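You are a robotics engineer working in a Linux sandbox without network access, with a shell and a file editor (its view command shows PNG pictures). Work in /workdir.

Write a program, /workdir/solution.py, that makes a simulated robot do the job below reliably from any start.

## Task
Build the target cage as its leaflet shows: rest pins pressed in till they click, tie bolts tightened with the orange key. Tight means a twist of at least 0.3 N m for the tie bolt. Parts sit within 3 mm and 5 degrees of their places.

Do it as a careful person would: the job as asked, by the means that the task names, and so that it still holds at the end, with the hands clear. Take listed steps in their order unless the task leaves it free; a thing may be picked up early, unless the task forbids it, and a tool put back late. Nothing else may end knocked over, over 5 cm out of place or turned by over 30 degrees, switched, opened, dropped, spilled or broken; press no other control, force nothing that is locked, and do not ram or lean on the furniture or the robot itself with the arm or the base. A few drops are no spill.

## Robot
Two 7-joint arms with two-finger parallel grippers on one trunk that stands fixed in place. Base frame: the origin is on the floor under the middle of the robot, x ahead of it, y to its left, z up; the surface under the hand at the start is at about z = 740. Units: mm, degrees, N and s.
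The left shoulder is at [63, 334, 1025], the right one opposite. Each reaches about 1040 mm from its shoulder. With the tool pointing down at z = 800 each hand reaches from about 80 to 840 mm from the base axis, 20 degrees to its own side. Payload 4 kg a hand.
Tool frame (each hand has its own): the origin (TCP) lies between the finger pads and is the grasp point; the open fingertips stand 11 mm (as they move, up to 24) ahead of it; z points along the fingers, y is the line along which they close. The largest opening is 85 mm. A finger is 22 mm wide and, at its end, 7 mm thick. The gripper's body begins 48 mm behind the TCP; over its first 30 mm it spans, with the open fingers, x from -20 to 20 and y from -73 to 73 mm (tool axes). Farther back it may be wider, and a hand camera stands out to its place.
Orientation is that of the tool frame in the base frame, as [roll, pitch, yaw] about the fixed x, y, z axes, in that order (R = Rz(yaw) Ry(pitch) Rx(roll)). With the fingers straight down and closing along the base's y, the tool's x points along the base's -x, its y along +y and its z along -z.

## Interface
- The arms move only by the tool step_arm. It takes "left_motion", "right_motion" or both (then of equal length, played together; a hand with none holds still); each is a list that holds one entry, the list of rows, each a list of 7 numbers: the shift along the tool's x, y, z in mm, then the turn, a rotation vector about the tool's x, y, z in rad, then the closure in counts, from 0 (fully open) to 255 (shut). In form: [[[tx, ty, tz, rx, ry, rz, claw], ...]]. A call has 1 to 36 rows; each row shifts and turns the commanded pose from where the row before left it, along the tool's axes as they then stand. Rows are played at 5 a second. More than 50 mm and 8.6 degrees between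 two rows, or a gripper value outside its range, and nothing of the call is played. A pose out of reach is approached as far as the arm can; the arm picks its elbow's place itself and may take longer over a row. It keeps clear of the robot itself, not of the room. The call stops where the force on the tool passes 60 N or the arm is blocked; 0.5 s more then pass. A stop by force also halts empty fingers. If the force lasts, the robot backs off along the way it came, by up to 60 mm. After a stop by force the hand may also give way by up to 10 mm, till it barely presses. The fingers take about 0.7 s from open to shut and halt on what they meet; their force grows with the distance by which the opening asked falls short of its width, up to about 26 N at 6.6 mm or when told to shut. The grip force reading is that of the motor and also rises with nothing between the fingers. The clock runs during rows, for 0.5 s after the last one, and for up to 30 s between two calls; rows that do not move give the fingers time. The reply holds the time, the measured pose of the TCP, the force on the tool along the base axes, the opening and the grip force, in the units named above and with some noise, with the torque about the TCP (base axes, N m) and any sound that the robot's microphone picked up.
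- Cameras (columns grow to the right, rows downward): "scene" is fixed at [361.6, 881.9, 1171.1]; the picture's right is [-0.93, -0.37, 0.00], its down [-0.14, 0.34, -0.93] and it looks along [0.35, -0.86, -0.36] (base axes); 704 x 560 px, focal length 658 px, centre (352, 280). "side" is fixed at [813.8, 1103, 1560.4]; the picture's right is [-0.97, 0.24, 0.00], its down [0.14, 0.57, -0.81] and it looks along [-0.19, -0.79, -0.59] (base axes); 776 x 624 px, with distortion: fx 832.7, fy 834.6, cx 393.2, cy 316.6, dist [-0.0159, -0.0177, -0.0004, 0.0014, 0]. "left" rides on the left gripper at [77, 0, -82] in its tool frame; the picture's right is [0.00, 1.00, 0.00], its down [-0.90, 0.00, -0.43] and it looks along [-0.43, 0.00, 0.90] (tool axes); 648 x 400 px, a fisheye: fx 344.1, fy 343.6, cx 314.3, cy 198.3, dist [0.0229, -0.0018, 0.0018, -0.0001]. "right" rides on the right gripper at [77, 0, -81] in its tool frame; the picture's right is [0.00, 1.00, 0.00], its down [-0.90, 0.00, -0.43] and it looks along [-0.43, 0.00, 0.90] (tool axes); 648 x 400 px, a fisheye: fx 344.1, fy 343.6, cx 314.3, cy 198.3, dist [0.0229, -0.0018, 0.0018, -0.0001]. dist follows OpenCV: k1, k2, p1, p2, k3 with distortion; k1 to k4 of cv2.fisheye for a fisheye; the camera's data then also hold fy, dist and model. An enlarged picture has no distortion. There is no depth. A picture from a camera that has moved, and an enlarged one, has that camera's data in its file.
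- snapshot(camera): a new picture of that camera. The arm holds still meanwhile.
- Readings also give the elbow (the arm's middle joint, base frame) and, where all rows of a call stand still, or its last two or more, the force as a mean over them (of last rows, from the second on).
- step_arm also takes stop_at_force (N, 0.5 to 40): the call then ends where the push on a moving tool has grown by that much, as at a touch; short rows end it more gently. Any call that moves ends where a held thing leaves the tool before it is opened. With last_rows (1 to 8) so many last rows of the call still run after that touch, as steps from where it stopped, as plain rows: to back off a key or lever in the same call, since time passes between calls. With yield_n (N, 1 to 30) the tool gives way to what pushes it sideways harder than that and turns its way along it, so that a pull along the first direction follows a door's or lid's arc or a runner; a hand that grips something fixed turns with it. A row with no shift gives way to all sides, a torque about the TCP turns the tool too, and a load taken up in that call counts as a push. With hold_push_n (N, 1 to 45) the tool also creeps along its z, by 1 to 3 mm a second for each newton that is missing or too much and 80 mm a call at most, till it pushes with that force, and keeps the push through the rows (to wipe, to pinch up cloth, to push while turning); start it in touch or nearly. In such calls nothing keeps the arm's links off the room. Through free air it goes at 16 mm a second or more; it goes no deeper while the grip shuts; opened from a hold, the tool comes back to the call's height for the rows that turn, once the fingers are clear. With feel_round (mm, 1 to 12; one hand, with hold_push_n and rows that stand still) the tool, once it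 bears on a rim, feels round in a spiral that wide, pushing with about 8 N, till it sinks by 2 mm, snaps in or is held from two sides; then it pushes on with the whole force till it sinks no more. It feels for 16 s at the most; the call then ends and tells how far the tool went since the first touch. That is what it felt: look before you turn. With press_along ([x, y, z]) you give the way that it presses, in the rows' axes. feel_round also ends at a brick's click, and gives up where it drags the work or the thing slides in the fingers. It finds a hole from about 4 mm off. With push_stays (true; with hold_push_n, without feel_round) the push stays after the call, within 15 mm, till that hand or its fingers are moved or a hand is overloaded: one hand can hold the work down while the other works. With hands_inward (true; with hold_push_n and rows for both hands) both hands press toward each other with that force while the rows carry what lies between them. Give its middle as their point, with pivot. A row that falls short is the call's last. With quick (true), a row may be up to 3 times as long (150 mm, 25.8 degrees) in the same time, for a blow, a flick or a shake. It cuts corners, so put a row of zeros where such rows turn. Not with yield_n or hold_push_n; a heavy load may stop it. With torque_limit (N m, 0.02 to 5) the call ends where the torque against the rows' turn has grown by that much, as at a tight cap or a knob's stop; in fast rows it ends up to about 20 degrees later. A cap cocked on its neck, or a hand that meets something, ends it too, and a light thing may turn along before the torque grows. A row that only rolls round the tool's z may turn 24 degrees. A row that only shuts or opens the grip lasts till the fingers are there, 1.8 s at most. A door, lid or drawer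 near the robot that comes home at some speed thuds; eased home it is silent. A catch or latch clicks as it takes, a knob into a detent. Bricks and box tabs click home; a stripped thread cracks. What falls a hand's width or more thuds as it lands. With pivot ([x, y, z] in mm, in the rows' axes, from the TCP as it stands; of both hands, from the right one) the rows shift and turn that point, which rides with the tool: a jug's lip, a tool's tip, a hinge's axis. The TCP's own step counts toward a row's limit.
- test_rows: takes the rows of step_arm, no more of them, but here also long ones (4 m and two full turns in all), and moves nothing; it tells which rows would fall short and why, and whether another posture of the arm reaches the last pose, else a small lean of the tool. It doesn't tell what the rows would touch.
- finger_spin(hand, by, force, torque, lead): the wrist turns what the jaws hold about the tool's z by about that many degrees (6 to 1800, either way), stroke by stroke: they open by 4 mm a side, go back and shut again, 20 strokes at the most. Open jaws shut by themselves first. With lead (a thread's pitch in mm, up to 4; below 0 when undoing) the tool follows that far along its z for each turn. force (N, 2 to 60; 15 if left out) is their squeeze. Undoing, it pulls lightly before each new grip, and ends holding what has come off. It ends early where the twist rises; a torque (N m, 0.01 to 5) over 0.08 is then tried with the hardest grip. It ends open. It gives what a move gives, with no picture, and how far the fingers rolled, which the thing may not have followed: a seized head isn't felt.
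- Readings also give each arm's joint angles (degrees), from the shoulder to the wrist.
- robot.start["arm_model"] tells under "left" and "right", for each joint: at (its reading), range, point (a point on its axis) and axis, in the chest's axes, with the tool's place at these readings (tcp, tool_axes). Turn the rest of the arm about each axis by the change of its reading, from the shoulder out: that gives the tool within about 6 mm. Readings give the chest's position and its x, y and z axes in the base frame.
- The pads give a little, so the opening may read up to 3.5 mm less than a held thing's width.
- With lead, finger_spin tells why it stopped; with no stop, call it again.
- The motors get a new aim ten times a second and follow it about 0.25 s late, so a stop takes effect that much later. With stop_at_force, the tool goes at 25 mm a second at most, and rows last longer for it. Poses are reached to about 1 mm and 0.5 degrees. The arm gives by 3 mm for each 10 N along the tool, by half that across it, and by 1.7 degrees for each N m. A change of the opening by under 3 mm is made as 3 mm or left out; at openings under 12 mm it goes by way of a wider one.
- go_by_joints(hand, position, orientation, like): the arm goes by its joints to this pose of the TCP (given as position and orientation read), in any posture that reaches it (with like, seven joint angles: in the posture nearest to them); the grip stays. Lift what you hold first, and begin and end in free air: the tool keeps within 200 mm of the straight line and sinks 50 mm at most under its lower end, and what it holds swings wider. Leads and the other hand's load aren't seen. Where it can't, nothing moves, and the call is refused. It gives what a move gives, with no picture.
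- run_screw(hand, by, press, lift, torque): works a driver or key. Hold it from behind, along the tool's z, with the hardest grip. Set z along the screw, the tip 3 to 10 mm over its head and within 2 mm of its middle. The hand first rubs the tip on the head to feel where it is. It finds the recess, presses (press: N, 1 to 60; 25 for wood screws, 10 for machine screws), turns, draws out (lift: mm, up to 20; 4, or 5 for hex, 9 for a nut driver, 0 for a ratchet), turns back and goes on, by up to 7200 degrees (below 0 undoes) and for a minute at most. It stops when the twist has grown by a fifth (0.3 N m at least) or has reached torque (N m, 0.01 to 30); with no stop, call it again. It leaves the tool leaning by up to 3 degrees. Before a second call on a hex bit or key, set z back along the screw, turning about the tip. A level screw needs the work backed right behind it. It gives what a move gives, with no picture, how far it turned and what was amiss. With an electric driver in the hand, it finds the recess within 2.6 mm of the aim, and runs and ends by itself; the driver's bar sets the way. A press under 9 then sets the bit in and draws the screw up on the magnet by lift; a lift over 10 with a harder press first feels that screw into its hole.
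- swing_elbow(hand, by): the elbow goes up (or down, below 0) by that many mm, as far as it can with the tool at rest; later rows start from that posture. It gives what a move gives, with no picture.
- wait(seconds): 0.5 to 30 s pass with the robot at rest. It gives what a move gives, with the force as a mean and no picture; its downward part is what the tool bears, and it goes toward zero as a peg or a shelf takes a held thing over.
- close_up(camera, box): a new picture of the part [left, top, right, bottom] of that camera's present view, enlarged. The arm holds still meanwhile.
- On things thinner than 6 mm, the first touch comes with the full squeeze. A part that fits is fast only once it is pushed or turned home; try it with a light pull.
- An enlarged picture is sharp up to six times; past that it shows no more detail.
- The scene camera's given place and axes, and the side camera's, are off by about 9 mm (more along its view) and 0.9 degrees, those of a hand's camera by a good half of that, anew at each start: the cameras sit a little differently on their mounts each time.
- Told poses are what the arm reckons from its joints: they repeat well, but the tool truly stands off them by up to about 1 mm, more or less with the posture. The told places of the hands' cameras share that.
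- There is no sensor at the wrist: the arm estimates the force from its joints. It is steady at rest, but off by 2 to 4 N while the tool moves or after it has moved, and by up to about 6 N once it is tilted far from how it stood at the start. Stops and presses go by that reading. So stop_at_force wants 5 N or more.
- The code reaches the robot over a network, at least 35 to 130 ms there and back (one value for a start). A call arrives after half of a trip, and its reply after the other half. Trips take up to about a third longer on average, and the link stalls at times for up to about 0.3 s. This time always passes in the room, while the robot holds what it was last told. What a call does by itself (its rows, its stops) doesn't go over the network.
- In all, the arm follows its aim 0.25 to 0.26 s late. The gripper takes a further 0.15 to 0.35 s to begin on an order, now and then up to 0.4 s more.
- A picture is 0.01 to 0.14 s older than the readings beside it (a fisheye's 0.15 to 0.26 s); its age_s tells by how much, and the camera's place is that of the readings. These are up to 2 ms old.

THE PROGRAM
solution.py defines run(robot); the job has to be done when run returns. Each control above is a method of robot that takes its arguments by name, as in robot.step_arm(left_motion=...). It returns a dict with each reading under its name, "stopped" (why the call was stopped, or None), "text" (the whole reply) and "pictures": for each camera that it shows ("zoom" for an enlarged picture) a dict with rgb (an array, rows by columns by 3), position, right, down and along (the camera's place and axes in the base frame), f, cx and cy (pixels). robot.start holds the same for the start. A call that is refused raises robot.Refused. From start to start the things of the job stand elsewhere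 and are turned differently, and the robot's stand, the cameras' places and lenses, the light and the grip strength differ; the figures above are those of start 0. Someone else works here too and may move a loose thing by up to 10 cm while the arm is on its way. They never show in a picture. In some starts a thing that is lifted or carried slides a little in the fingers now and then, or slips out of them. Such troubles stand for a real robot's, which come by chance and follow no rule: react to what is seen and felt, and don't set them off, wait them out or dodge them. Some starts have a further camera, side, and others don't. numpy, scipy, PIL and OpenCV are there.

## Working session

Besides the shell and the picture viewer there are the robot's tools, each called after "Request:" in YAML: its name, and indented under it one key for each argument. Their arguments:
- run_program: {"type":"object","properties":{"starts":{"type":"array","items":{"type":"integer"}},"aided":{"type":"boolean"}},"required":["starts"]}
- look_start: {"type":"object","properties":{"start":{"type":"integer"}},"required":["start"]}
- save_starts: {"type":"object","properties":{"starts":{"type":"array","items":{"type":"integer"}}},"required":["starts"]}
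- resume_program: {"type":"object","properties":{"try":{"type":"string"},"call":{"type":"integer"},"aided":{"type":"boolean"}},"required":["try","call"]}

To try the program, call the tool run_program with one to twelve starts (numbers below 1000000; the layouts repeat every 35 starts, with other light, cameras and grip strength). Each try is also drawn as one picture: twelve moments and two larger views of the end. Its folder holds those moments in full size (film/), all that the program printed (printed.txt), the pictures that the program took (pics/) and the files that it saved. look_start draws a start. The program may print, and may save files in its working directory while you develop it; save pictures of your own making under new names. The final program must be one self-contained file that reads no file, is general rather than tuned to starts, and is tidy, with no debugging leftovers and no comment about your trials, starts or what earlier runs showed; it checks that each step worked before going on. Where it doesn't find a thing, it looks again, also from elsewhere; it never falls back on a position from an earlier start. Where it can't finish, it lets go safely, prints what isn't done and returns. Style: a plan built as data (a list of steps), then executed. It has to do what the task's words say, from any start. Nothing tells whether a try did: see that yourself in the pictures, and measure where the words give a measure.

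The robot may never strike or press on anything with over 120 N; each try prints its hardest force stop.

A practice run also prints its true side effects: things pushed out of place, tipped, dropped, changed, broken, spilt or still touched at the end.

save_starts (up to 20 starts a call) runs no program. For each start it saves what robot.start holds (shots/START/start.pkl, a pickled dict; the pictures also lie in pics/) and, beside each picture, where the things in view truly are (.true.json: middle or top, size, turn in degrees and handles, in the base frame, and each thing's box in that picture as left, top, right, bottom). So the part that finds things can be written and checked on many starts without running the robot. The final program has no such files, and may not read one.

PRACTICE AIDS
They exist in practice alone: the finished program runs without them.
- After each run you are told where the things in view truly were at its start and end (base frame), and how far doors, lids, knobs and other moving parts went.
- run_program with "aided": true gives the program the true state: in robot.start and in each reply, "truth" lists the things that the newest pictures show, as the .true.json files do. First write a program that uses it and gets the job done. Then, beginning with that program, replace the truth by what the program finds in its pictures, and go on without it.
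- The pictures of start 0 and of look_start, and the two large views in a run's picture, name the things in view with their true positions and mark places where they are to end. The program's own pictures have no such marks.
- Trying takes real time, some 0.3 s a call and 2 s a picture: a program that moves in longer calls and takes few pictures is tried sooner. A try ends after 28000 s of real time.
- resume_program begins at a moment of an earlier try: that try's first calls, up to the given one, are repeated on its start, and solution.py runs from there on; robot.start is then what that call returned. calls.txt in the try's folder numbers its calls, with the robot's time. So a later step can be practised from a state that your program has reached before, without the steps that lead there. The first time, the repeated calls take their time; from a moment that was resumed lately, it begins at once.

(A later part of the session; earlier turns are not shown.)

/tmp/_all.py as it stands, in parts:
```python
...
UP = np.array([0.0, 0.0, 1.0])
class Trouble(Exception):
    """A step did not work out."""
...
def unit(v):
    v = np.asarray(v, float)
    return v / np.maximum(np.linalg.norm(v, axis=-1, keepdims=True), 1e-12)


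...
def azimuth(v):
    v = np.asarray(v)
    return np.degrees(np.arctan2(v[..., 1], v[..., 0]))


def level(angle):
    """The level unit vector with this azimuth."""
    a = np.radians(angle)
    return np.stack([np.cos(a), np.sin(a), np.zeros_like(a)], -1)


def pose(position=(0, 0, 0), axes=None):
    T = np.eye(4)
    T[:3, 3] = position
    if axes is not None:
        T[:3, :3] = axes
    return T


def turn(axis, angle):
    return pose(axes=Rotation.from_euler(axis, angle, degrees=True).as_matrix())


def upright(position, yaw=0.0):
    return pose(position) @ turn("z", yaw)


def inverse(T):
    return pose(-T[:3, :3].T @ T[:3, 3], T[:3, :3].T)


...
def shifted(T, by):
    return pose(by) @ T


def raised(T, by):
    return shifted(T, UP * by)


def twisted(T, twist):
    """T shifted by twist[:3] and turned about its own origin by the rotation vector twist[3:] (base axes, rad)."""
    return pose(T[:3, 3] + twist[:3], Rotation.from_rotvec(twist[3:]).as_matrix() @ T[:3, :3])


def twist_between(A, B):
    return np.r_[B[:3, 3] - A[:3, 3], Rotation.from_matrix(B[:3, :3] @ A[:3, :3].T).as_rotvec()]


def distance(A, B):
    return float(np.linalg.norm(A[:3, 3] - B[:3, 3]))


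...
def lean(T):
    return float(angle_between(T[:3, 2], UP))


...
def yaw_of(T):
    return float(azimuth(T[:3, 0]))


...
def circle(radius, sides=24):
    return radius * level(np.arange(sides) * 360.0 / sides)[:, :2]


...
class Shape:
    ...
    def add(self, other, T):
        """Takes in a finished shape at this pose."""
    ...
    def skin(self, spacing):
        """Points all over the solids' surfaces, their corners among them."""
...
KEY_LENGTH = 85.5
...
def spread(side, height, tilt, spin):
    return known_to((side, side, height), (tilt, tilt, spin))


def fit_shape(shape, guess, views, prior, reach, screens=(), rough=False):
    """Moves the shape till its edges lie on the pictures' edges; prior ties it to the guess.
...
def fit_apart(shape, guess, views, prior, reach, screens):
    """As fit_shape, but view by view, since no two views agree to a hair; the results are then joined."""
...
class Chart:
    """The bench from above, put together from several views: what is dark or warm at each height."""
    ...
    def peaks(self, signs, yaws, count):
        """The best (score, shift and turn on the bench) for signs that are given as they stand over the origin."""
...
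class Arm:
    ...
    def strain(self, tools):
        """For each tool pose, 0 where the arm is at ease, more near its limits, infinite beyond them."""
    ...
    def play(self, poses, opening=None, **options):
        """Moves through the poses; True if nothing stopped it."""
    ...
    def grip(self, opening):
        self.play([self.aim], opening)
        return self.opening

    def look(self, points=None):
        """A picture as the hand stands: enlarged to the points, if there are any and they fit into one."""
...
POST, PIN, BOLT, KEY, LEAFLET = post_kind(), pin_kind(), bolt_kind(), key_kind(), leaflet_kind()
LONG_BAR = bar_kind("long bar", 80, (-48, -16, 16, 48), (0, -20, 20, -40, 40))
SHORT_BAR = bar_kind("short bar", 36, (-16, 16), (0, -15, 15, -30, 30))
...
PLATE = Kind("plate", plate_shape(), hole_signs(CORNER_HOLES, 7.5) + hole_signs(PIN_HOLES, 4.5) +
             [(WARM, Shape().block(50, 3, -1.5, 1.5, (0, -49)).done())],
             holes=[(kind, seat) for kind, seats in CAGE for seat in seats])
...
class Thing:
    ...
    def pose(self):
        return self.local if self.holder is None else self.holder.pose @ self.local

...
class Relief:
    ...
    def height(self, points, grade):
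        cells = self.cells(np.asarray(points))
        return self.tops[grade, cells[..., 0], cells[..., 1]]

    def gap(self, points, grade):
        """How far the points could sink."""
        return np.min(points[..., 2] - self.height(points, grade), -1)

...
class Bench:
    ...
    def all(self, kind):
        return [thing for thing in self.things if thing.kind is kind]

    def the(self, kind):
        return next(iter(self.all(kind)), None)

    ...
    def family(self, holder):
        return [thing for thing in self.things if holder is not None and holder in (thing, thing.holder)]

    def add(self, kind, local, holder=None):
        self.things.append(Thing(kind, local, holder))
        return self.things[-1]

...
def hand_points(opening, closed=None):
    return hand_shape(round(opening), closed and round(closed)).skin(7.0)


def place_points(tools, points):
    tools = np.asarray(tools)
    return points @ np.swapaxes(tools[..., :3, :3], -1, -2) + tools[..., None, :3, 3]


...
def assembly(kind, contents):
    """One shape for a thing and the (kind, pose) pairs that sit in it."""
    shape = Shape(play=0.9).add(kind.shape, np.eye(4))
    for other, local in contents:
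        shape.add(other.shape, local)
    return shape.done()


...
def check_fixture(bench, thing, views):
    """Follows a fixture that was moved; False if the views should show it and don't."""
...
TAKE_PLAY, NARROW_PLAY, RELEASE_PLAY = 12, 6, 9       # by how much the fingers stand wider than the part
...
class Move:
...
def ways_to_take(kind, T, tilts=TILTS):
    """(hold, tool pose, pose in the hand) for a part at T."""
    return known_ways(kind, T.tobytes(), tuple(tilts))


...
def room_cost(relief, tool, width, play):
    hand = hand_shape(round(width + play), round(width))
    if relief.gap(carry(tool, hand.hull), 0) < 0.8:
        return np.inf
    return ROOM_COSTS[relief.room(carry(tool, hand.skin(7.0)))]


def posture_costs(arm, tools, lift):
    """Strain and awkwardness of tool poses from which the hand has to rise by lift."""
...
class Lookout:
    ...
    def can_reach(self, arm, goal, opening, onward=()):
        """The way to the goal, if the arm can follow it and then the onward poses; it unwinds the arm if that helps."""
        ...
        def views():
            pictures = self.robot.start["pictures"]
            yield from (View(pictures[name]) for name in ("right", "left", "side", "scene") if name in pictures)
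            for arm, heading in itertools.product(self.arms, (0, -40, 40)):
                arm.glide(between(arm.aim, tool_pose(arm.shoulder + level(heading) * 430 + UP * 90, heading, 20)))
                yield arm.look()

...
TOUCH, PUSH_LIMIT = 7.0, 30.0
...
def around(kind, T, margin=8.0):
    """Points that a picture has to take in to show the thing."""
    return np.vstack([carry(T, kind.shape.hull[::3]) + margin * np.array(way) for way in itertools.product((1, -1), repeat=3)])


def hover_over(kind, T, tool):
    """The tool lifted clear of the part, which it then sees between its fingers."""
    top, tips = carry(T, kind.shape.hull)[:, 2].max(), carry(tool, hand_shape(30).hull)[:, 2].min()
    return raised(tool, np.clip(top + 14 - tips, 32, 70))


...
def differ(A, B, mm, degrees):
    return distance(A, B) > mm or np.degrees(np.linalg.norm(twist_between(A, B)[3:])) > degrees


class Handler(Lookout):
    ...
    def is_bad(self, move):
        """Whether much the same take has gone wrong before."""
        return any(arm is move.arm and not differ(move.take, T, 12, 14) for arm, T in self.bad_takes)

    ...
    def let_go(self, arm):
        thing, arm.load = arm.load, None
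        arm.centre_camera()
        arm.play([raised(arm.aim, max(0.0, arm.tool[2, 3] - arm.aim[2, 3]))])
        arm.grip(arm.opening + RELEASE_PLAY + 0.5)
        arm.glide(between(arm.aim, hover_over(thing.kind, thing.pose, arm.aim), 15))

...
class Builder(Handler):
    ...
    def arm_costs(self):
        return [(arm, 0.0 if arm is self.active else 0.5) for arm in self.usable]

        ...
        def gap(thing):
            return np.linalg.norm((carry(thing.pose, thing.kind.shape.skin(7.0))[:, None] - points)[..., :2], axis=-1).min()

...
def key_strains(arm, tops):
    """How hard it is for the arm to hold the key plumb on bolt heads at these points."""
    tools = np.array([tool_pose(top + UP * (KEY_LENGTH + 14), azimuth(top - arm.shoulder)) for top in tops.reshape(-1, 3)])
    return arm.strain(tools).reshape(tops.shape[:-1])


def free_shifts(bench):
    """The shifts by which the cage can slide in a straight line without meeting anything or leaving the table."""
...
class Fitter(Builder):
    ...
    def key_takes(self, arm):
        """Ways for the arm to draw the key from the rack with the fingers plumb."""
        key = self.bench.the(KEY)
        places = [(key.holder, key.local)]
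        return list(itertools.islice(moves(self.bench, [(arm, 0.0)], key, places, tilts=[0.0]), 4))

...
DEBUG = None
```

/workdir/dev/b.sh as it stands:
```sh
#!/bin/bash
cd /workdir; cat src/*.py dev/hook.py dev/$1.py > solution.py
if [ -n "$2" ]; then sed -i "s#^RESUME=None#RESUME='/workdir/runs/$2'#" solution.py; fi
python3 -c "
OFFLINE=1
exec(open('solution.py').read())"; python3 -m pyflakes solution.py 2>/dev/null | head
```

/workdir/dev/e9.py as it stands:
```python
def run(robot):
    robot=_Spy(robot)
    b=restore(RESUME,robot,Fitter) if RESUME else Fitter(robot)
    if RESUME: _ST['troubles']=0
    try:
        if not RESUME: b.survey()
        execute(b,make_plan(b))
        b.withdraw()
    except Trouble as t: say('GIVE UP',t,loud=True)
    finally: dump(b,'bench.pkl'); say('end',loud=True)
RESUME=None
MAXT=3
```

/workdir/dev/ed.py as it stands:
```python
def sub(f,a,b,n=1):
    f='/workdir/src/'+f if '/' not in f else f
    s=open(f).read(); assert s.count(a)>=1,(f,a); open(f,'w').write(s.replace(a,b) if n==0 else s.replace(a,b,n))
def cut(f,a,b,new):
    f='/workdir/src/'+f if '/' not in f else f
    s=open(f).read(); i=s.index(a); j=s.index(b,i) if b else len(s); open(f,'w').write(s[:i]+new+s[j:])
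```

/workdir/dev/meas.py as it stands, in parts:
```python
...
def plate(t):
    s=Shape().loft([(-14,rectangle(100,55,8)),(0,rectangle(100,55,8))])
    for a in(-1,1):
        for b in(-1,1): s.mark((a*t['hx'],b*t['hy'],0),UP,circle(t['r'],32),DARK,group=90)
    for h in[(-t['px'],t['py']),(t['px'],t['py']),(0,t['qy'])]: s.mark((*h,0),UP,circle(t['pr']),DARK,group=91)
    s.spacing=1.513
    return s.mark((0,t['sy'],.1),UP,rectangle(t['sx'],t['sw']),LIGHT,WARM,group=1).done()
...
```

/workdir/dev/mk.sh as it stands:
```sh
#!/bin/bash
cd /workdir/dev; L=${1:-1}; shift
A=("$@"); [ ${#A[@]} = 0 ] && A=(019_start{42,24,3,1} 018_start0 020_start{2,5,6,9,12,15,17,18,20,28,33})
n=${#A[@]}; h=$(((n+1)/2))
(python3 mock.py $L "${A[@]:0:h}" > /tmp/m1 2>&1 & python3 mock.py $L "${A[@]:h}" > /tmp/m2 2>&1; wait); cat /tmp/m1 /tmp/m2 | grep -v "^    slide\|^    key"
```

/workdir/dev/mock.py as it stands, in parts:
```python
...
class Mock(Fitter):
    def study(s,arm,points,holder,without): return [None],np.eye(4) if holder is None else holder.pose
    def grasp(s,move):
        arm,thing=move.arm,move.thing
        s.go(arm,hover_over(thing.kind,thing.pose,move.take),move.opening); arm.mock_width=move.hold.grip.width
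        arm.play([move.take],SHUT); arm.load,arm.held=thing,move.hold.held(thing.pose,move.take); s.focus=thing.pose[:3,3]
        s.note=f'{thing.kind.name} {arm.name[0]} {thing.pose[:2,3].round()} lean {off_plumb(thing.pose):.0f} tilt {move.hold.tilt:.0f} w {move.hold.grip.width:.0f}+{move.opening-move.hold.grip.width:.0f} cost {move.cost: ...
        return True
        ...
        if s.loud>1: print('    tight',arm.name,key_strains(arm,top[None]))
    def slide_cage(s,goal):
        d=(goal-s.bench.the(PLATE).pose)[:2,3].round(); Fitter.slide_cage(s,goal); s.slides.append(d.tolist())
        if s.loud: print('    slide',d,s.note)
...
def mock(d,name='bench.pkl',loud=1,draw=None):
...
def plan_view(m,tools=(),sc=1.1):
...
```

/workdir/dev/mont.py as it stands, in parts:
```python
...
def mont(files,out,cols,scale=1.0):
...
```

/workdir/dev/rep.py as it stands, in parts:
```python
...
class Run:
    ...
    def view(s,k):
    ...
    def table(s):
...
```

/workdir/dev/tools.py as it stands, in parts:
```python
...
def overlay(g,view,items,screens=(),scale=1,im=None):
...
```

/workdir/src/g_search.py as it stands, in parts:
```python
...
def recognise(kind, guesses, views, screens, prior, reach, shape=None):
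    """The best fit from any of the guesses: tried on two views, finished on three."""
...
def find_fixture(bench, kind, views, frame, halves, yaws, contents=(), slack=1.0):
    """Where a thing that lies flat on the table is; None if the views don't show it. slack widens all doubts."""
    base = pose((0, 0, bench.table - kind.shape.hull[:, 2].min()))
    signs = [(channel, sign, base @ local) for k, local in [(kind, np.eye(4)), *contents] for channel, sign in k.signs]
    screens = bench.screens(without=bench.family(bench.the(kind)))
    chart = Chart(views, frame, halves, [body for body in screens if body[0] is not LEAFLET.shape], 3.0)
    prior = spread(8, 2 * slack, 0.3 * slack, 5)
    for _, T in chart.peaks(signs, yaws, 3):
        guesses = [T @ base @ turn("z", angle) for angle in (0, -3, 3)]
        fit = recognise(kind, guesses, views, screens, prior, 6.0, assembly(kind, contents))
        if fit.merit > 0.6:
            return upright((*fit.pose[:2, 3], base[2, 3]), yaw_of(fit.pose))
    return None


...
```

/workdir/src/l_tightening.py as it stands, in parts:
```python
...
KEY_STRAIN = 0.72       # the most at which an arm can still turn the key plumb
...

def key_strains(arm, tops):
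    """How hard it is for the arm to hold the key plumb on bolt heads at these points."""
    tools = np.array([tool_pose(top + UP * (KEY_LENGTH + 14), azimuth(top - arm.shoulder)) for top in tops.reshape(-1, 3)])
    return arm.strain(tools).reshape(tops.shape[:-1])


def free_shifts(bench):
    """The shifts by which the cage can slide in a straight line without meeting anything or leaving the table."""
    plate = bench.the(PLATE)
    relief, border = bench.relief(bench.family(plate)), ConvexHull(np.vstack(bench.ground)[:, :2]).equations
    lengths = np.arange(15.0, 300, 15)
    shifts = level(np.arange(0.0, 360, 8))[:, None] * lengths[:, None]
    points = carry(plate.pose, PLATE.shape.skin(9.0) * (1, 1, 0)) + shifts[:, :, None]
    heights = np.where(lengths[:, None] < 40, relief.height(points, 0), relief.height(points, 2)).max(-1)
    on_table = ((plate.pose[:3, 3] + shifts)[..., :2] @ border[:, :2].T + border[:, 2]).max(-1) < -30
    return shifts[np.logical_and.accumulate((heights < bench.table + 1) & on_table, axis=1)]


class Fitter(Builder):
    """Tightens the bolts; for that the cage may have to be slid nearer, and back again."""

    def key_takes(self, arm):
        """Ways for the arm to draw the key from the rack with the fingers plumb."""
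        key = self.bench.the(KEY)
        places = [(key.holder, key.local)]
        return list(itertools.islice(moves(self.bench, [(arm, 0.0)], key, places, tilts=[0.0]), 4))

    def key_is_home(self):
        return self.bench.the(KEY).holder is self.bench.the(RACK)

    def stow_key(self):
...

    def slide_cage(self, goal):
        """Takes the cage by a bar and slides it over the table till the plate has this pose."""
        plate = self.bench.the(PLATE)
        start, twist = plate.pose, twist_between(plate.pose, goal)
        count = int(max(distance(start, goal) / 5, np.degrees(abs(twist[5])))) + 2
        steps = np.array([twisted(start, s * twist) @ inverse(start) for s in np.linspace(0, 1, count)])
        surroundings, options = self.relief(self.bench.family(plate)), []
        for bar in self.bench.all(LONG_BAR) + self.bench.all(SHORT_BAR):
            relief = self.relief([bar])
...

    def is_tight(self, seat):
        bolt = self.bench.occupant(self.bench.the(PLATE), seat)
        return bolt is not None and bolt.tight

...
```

View /workdir/v/a.png

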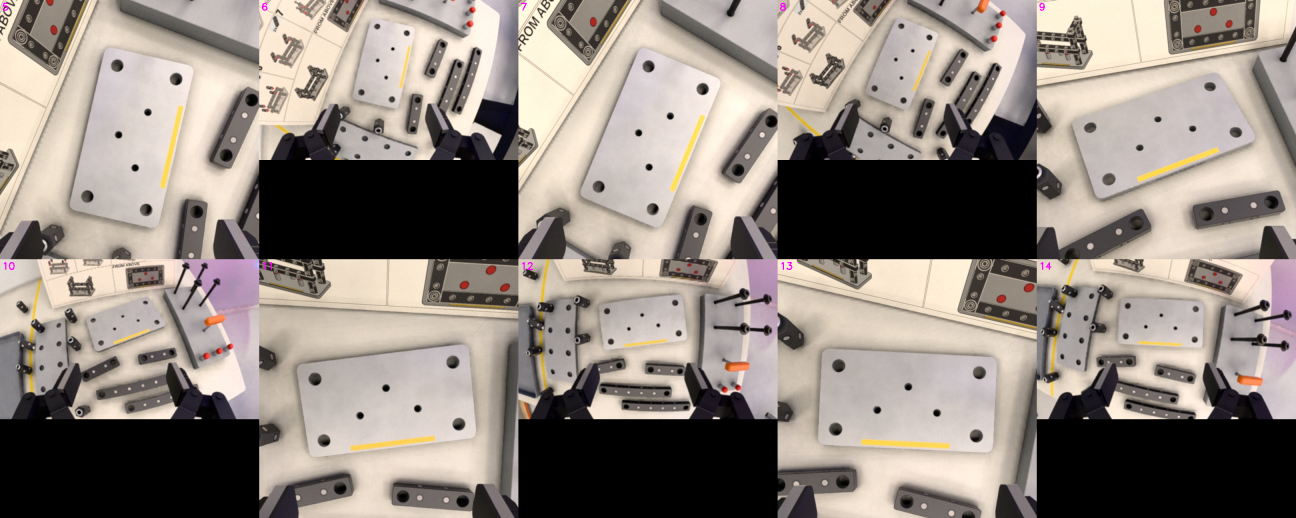

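```bash
cd /workdir/dev; cat > t32.py <<'E'
from rep import *
r=Run('020_start28'); b=Bench(table=r.b.table); plate=b.add(PLATE,r.L.home)
ims=[]
for k in (5,9,11,13):
    v=r.view(k); yaws=yaw_of(plate.pose)+np.arange(-44,45,4)
    base=pose((0,0,b.table+14)); signs=[(c,s,base) for c,s in PLATE.signs]
    chart=Chart([v],plate.pose,(170,130),[],3.0)
    for sc,T in chart.peaks(signs,yaws,3)[:2]:
        fits=[fit_apart(PLATE.shape,T@base@turn('z',a),[v],spread(8,8,1.2,5),6.0,[]) for a in (0,-3,3)]
        f2=[fit_apart(assembly(PLATE,()),T@base@turn('z',a),[v],spread(8,8,1.2,5),6.0,[]) for a in (0,-3,3)]
        print(k,'%.2f'%sc,T[:2,3],yaw_of(T),[(round(f.merit,2),f.count) for f in fits+f2],f2[0].pose[:3,3],lean(f2[0].pose))
    ims.append(overlay(v,[(PLATE.shape,plate.pose),(PLATE.shape,chart.peaks(signs,yaws,1)[0][1]@base)]))
mont(ims,'/workdir/v/a.png',4,.55)
E
python3 t32.py
```

```text
5 0.54 [698.17  12.79] -80.64072418212892 [(np.float64(0.34), 154), (np.float64(0.33), 149), (np.float64(0.34), 149), (np.float64(0.42), 178), (np.float64(0.42), 178), (np.float64(0.43), 181)] [696.26  14.26 752.9 ] 0.01879262097769688
5 0.21 [703.99 -40.98] -88.6407241821289 [(np.float64(0.05), 25), (np.float64(0.03), 21), (np.float64(0.05), 27), (np.float64(0.08), 33), (np.float64(0.07), 31), (np.float64(0.11), 43)] [703.92 -41.24 753.85] 0.004012478453776019
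9 0.68 [692.25  11.81] -80.64072418212892 [(np.float64(0.35), 158), (np.float64(0.36), 161), (np.float64(0.36), 161), (np.float64(0.42), 177), (np.float64(0.42), 177), (np.float64(0.43), 181)] [691.97  11.21 752.77] 0.02541137456618911
9 0.26 [688.83  32.53] -76.6407241821289 [(np.float64(0.23), 111), (np.float64(0.22), 108), (np.float64(0.03), 21), (np.float64(0.25), 116), (np.float64(0.24), 114), (np.float64(0.06), 32)] [687.87  33.34 753.53] 0.04744892410977036
11 0.64 [692.25  11.81] -80.64072418212892 [(np.float64(0.34), 153), (np.float64(0.34), 154), (np.float64(0.35), 157), (np.float64(0.4), 171), (np.float64(0.41), 176), (np.float64(0.43), 181)] [690.81  12.86 753.28] 0.012543060726520654
11 0.24 [698.56 -44.92] -88.6407241821289 [(np.float64(0.04), 23), (np.float64(0.04), 23), (np.float64(0.06), 29), (np.float64(0.12), 40), (np.float64(0.11), 38), (np.float64(0.12), 45)] [698.46 -45.25 753.86] 0.004761919815398004
13 0.51 [692.25  11.81] -80.64072418212892 [(np.float64(0.35), 159), (np.float64(0.33), 152), (np.float64(0.34), 156), (np.float64(0.4), 171), (np.float64(0.41), 176), (np.float64(0.42), 177)] [690.43  12.65 753.21] 0.010732849443315162
13 0.19 [687.89  56.7 ] -88.6407241821289 [(np.float64(0.07), 29), (np.float64(0.11), 37), (np.float64(0.05), 28), (np.float64(0.14), 45), (np.float64(0.15), 46), (np.float64(0.08), 36)] [687.64  57.4  754.11] 0.010515053712214048
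```

View /workdir/v/a.png

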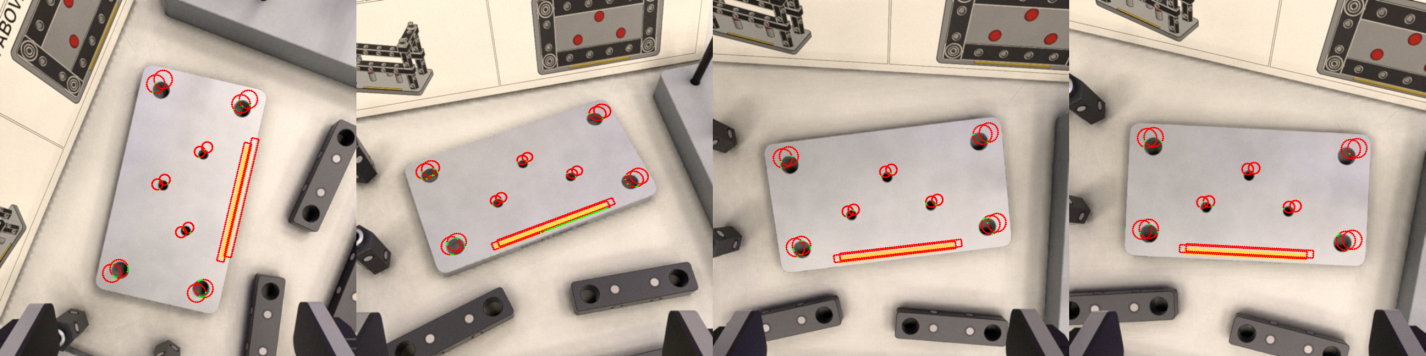

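```bash
cd /workdir/dev; cat > p.py <<'E'
from ed import *
sub('g_search.py','''        fit = recognise(kind, guesses, views, screens, prior, 6.0, assembly(kind, contents))
''','''        guesses += [shifted(T @ base, unit((T @ base)[:3, 3] - views[0].eye) * far * slack)
                    for far in (-4, -2, 2, 4) if slack > 1]
        fit = recognise(kind, guesses, views, screens, prior, 6.0, assembly(kind, contents))
''')
sub('g_search.py','''            return upright((*fit.pose[:2, 3], base[2, 3]), yaw_of(fit.pose))''','''            return upright((*fit.pose[:2, 3], (fit.pose if slack > 1 else base)[2, 3]), yaw_of(fit.pose))''')
E
python3 p.py; cat > t33.py <<'E'
from mock import *
r=Run('020_start28'); b=Bench(table=r.b.table); plate=b.add(PLATE,r.L.home)
for k in (5,7,9,11,13):
    v=r.view(k); T=find_fixture(b,PLATE,[v],plate.pose,(170,130),yaw_of(plate.pose)+np.arange(-44,45,4),slack=4)
    fit=fit_shape(PLATE.shape,T,[v],spread(6,10,1,3),6.0); fit=fit_shape(PLATE.shape,fit.pose,[v],spread(10,10,2,5),2.0); print(T[:3,3],fit.pose[:3,3],fit.merit)
m=mock('019_start24','first',loud=2)
sh=free_shifts(m.bench); print(len(sh)); im=plan_view(m); c=m.home[:3,3]
tops=np.array([t.pose[:3,3] for t in m.bench.all(BOLT)]); print(tops,[t.tight for t in m.bench.all(BOLT)],[(a.name,len(m.key_takes(a))) for a in m.usable])
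for s in sh: cv2.circle(im,(int((430-(s[1]-50))*1.1),int((260-s[0])*1.1)),2,(255,0,0),-1)
cv2.imwrite('/workdir/v/a.png',im)
for a in m.usable: print(a.name,key_strains(a,tops+sh[:,None]).min(0))
E
python3 t33.py | tail -22
```

```text
    post l [530. 336.] lean 0 tilt 10 w 22+12 cost 0.0 -> plate [675. 134.]
    post l [691. 187.] lean 0 tilt 20 w 22+12 cost 0.0 -> plate [676. -26.]
    long bar l [570.  23.] lean 0 tilt 25 w 24+12 cost 1.0 -> plate [748.  54.]
    long bar l [512.  43.] lean 0 tilt 20 w 24+12 cost 0.1 -> plate [676.  54.]
    post l [757. 180.] lean 84 tilt -35 w 25+12 cost 2.2 -> plate [747. 134.]
    post r [818. -30.] lean 0 tilt 25 w 22+12 cost 1.0 -> plate [748. -26.]
    post l [572. 154.] lean 90 tilt -20 w 25+12 cost 2.3 -> plate [675. 134.]
    post l [623. 187.] lean 0 tilt 20 w 22+12 cost 0.1 -> plate [676. -26.]
    short bar l [712. 294.] lean 0 tilt 15 w 24+12 cost 0.0 -> plate [711. 134.]
    short bar l [504. 205.] lean 0 tilt 20 w 24+12 cost 0.4 -> plate [712. -26.]
    tie bolt l [ 652. -122.] lean 0 tilt 25 w 13+12 cost 0.4 -> plate [747. 134.]
    tie bolt l [ 711. -119.] lean 0 tilt 35 w 13+12 cost 1.1 -> plate [748. -26.]
    tie bolt l [ 655. -186.] lean 0 tilt 25 w 13+12 cost 0.6 -> plate [675. 134.]
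    tie bolt r [ 715. -183.] lean 0 tilt 25 w 13+12 cost 0.7 -> plate [676. -26.]
019_start24 FAIL tighten the tie bolt at -80, 36: the cage can't be slid to where the key reaches its bolts moves 22 slides [] worst 2.3 cpu 23 slowest 3
183
[[674.83 133.61 889.65]
 [746.83 134.32 889.65]
 [676.4  -26.38 889.65]
 [748.4  -25.67 889.65]] [False, False, False, False] [('right', 2), ('left', 0)]
right [0.17 0.95 0.   0.01]
left [0.   0.   0.   0.03]
```

View /workdir/v/a.png

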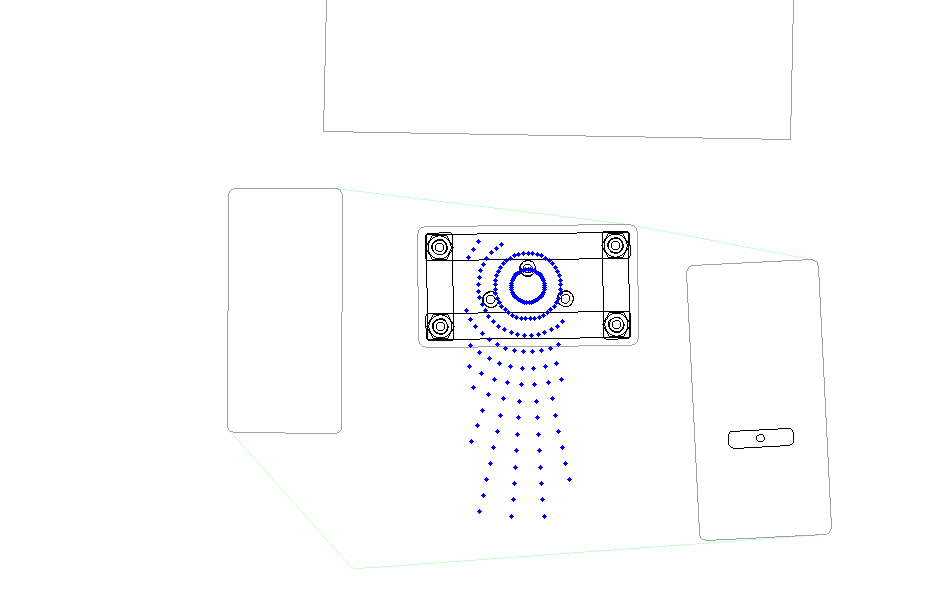

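```bash
cd /workdir/dev; cat > p.py <<'E'
from ed import *
cut('l_tightening.py','def key_strains','class Fitter','''def key_strains(arm, tops):
    """How hard it is for the arm to hold the key plumb on bolt heads at these points."""
    ahead = level(azimuth(tops - arm.shoulder))
    tools = np.zeros((*tops.shape[:-1], 4, 4))
    tools[..., :3, 0], tools[..., :3, 2], tools[..., :3, 3] = ahead, -UP, tops + UP * (KEY_LENGTH + 14)
    return arm.strain(tools)


def sweep(start, goal):
    """The poses through which the plate slides."""
    twist = twist_between(start, goal)
    count = int(max(distance(start, goal) / 5, np.degrees(abs(twist[5])))) + 2
    return np.array([twisted(start, s * twist) for s in np.linspace(0, 1, count)])


def slides(bench, goals, home):
    """The sweeps to those of the goals that the cage can slide to without meeting anything or leaving the table."""
    plate = bench.the(PLATE)
    relief, border = bench.relief(bench.family(plate)), ConvexHull(np.vstack(bench.ground)[:, :2]).equations
    for goal in goals:
        if (border[:, :2] @ goal[:2, 3] + border[:, 2]).max() < -30:
            poses = sweep(plate.pose, goal)
            points = place_points(poses, PLATE.shape.skin(9.0))
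            snug = np.array([min(distance(T, home), distance(T, plate.pose)) < 40 for T in poses])
            heights = np.where(snug[:, None], relief.height(points, 0), relief.height(points, 2))
            if heights[1:].max() < bench.table + 1:
                yield poses


''')
cut('l_tightening.py','    def slide_cage(self','    def is_tight','''    def hold_for_slide(self, poses):
        """A move that takes the cage by a bar and follows the plate through these poses; None if there is none."""
        steps, options = poses[np.linspace(0, len(poses) - 1, 9).astype(int)] @ inverse(poses[0]), []
        surroundings = self.relief(self.bench.family(self.bench.the(PLATE)))
        for bar in self.bench.all(LONG_BAR) + self.bench.all(SHORT_BAR):
            relief = self.relief([bar])
            for hold, take, _ in ways_to_take(bar.kind, bar.pose):
                room = room_cost(relief, take, hold.grip.width, TAKE_PLAY) + 3 * hold.grip.cost + 2 * (bar.kind is SHORT_BAR)
                if np.isfinite(room) and surroundings.gap(place_points(steps @ take, hand_points(40)), 1).min() > 0:
                    options += [Move(cost + room + posture_costs(arm, steps @ take, 50).max(), arm, bar, hold, take, None,
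                                     steps[-1] @ take, hold.grip.width + TAKE_PLAY) for arm, cost in self.arm_costs()]
        for move in sorted((move for move in options if np.isfinite(move.cost)), key=lambda move: move.cost)[:12]:
            hover, onward = hover_over(move.thing.kind, move.thing.pose, move.take), [*(steps @ move.take), raised(move.put, 50)]
            if not self.is_bad(move) and self.can_reach(move.arm, hover, move.opening, onward):
                return move
        return None

    def slide_cage(self, goals):
        """Slides the cage over the table to the first of the goals that it can."""
        plate = self.bench.the(PLATE)
        for poses in itertools.islice(slides(self.bench, goals, self.home), 0, 40, 4):
            if move := self.hold_for_slide(poses):
                break
        else:
            raise Trouble("there is no way to slide the cage")
        arm, bar, start = move.arm, move.thing, plate.pose
        if DEBUG: DEBUG("slide", arm.name, bar.kind.name, move.hold.grip.point, move.hold.tilt, move.cost, twist_between(start, poses[-1]) * (1, 1, 1, 57.3, 57.3, 57.3))
        if self.grasp(move):
            before, arm.load = arm.tool, None
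            if arm.play(list(poses @ inverse(start) @ arm.aim), stop_at_force=PUSH_LIMIT):
                arm.play([arm.aim] * 2)
            if DEBUG: DEBUG("slid", arm.force, arm.reading["stopped"], twist_between(arm.aim, arm.tool) * (1, 1, 1, 57.3, 57.3, 57.3))
            moved = arm.tool @ inverse(before) @ start
            plate.pose, arm.load = upright((*moved[:2, 3], start[2, 3]), yaw_of(moved)), bar
            self.focus = plate.pose[:3, 3]
            arm.play([arm.tool])
            self.let_go(arm)
            check_fixture(self.bench, plate, [arm.look()])
            self.study(arm, around(bar.kind, bar.pose), plate, None)

    def bring_near(self, bolt, arms):
        """Slides the cage to where one of the arms reaches this bolt, and as many of the other slack ones as may be."""
        plate = self.bench.the(PLATE)
        ways = list(itertools.product(np.arange(0.0, 360, 8), np.arange(15.0, 300, 15), range(-45, 46, 15)))
        goals = np.array([shifted(plate.pose, level(angle) * length) @ turn("z", spin) for angle, length, spin in ways])
        tops = place_points(goals, np.array([other.local[:3, 3] for other in [bolt, *self.bench.all(BOLT)] if not other.tight]))
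        strains = np.array([key_strains(arm, tops) for arm in arms]).reshape(len(arms), *tops.shape[:2])
        costs = np.sum(5 * (strains > KEY_STRAIN - 0.1), 2) + 3 * np.minimum(strains, 1).max(2) ** 2
        costs = np.where(strains[..., 0] < KEY_STRAIN - 0.06, costs, np.inf).min(0, initial=np.inf)
        costs += [length / 80 + abs(spin) / 30 for _, length, spin in ways]
        self.slide_cage(goals[np.argsort(costs)[:np.isfinite(costs).sum()]])

    def cage_is_home(self):
        return not differ(self.bench.the(PLATE).pose, self.home, 20, 8)

    def slide_cage_home(self):
        plate = self.bench.the(PLATE)
        goals = [shifted(self.home, level(angle) * length) for length in (0, 4, 8, 12) for angle in np.arange(0.0, 360, 45)]
        goals += [shifted(T, level(angle) * length) for T in sweep(self.home, plate.pose)[:-8:4]
                  for length in (0, 15, 30) for angle in np.arange(0.0, 360, 45)]
        self.slide_cage(goals)

''')
sub('/workdir/dev/mock.py','''    def slide_cage(s,goal):
        d=(goal-s.bench.the(PLATE).pose)[:2,3].round(); Fitter.slide_cage(s,goal); s.slides.append(d.tolist())''','''    def slide_cage(s,goals):
        a=s.bench.the(PLATE).pose; Fitter.slide_cage(s,goals); d=(twist_between(a,s.bench.the(PLATE).pose)[[0,1,5]]*(1,1,57.3)).round().astype(int); s.slides.append(d.tolist())''')
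E
python3 p.py; ./b.sh e9; ./mk.sh 0
```

```text
019_start42 ok moves 23 slides [] worst 3.4 cpu 15 slowest 4
019_start24 ok moves 23 slides [[-209, -15, 30], [209, 15, -30]] worst 2.3 cpu 24 slowest 3
019_start3 ok moves 21 slides [[-205, -44, 0], [205, 44, 0]] worst 1.4 cpu 12 slowest 3
019_start1 ok moves 21 slides [[-183, -67, 0], [183, 67, 0]] worst 3.0 cpu 29 slowest 6
018_start0 ok moves 21 slides [[-106, 56, 0], [106, -56, 0]] worst 2.6 cpu 27 slowest 6
020_start2 ok moves 21 slides [[-147, -31, 0], [147, 31, 0]] worst 2.5 cpu 17 slowest 4
020_start5 ok moves 21 slides [[-103, 22, 0], [103, -22, 0]] worst 3.2 cpu 13 slowest 3
020_start6 ok moves 22 slides [[-73, 16, 0], [73, -16, 0]] worst 1.5 cpu 13 slowest 4
020_start9 ok moves 20 slides [[-66, -35, 0], [66, 35, 0]] worst 1.4 cpu 12 slowest 4
020_start12 ok moves 21 slides [] worst 1.9 cpu 13 slowest 3
020_start15 ok moves 21 slides [[-141, -51, 0], [141, 51, 0]] worst 1.7 cpu 12 slowest 4
020_start17 ok moves 23 slides [[-132, 28, 0], [132, -28, 0]] worst 1.7 cpu 15 slowest 3
020_start18 ok moves 20 slides [[-132, -28, 0], [132, 28, 0]] worst 1.9 cpu 22 slowest 5
020_start20 ok moves 21 slides [[-141, -51, 0], [141, 51, 0]] worst 1.7 cpu 11 slowest 3
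020_start28 FAIL leaflet step 4: the long bar at 0, 36 on the plate: there is no way to bring a long bar to its seat moves 17 slides [] worst 2.2 cpu 23 slowest 3
020_start33 ok moves 21 slides [[-66, 35, 0], [66, -35, 0]] worst 1.5 cpu 12 slowest 3
```

```bash
cd /workdir/dev; sed -i 's/^MAXT=3/MAXT=4/' e9.py; ./b.sh e9
```

```text
(no output)
```

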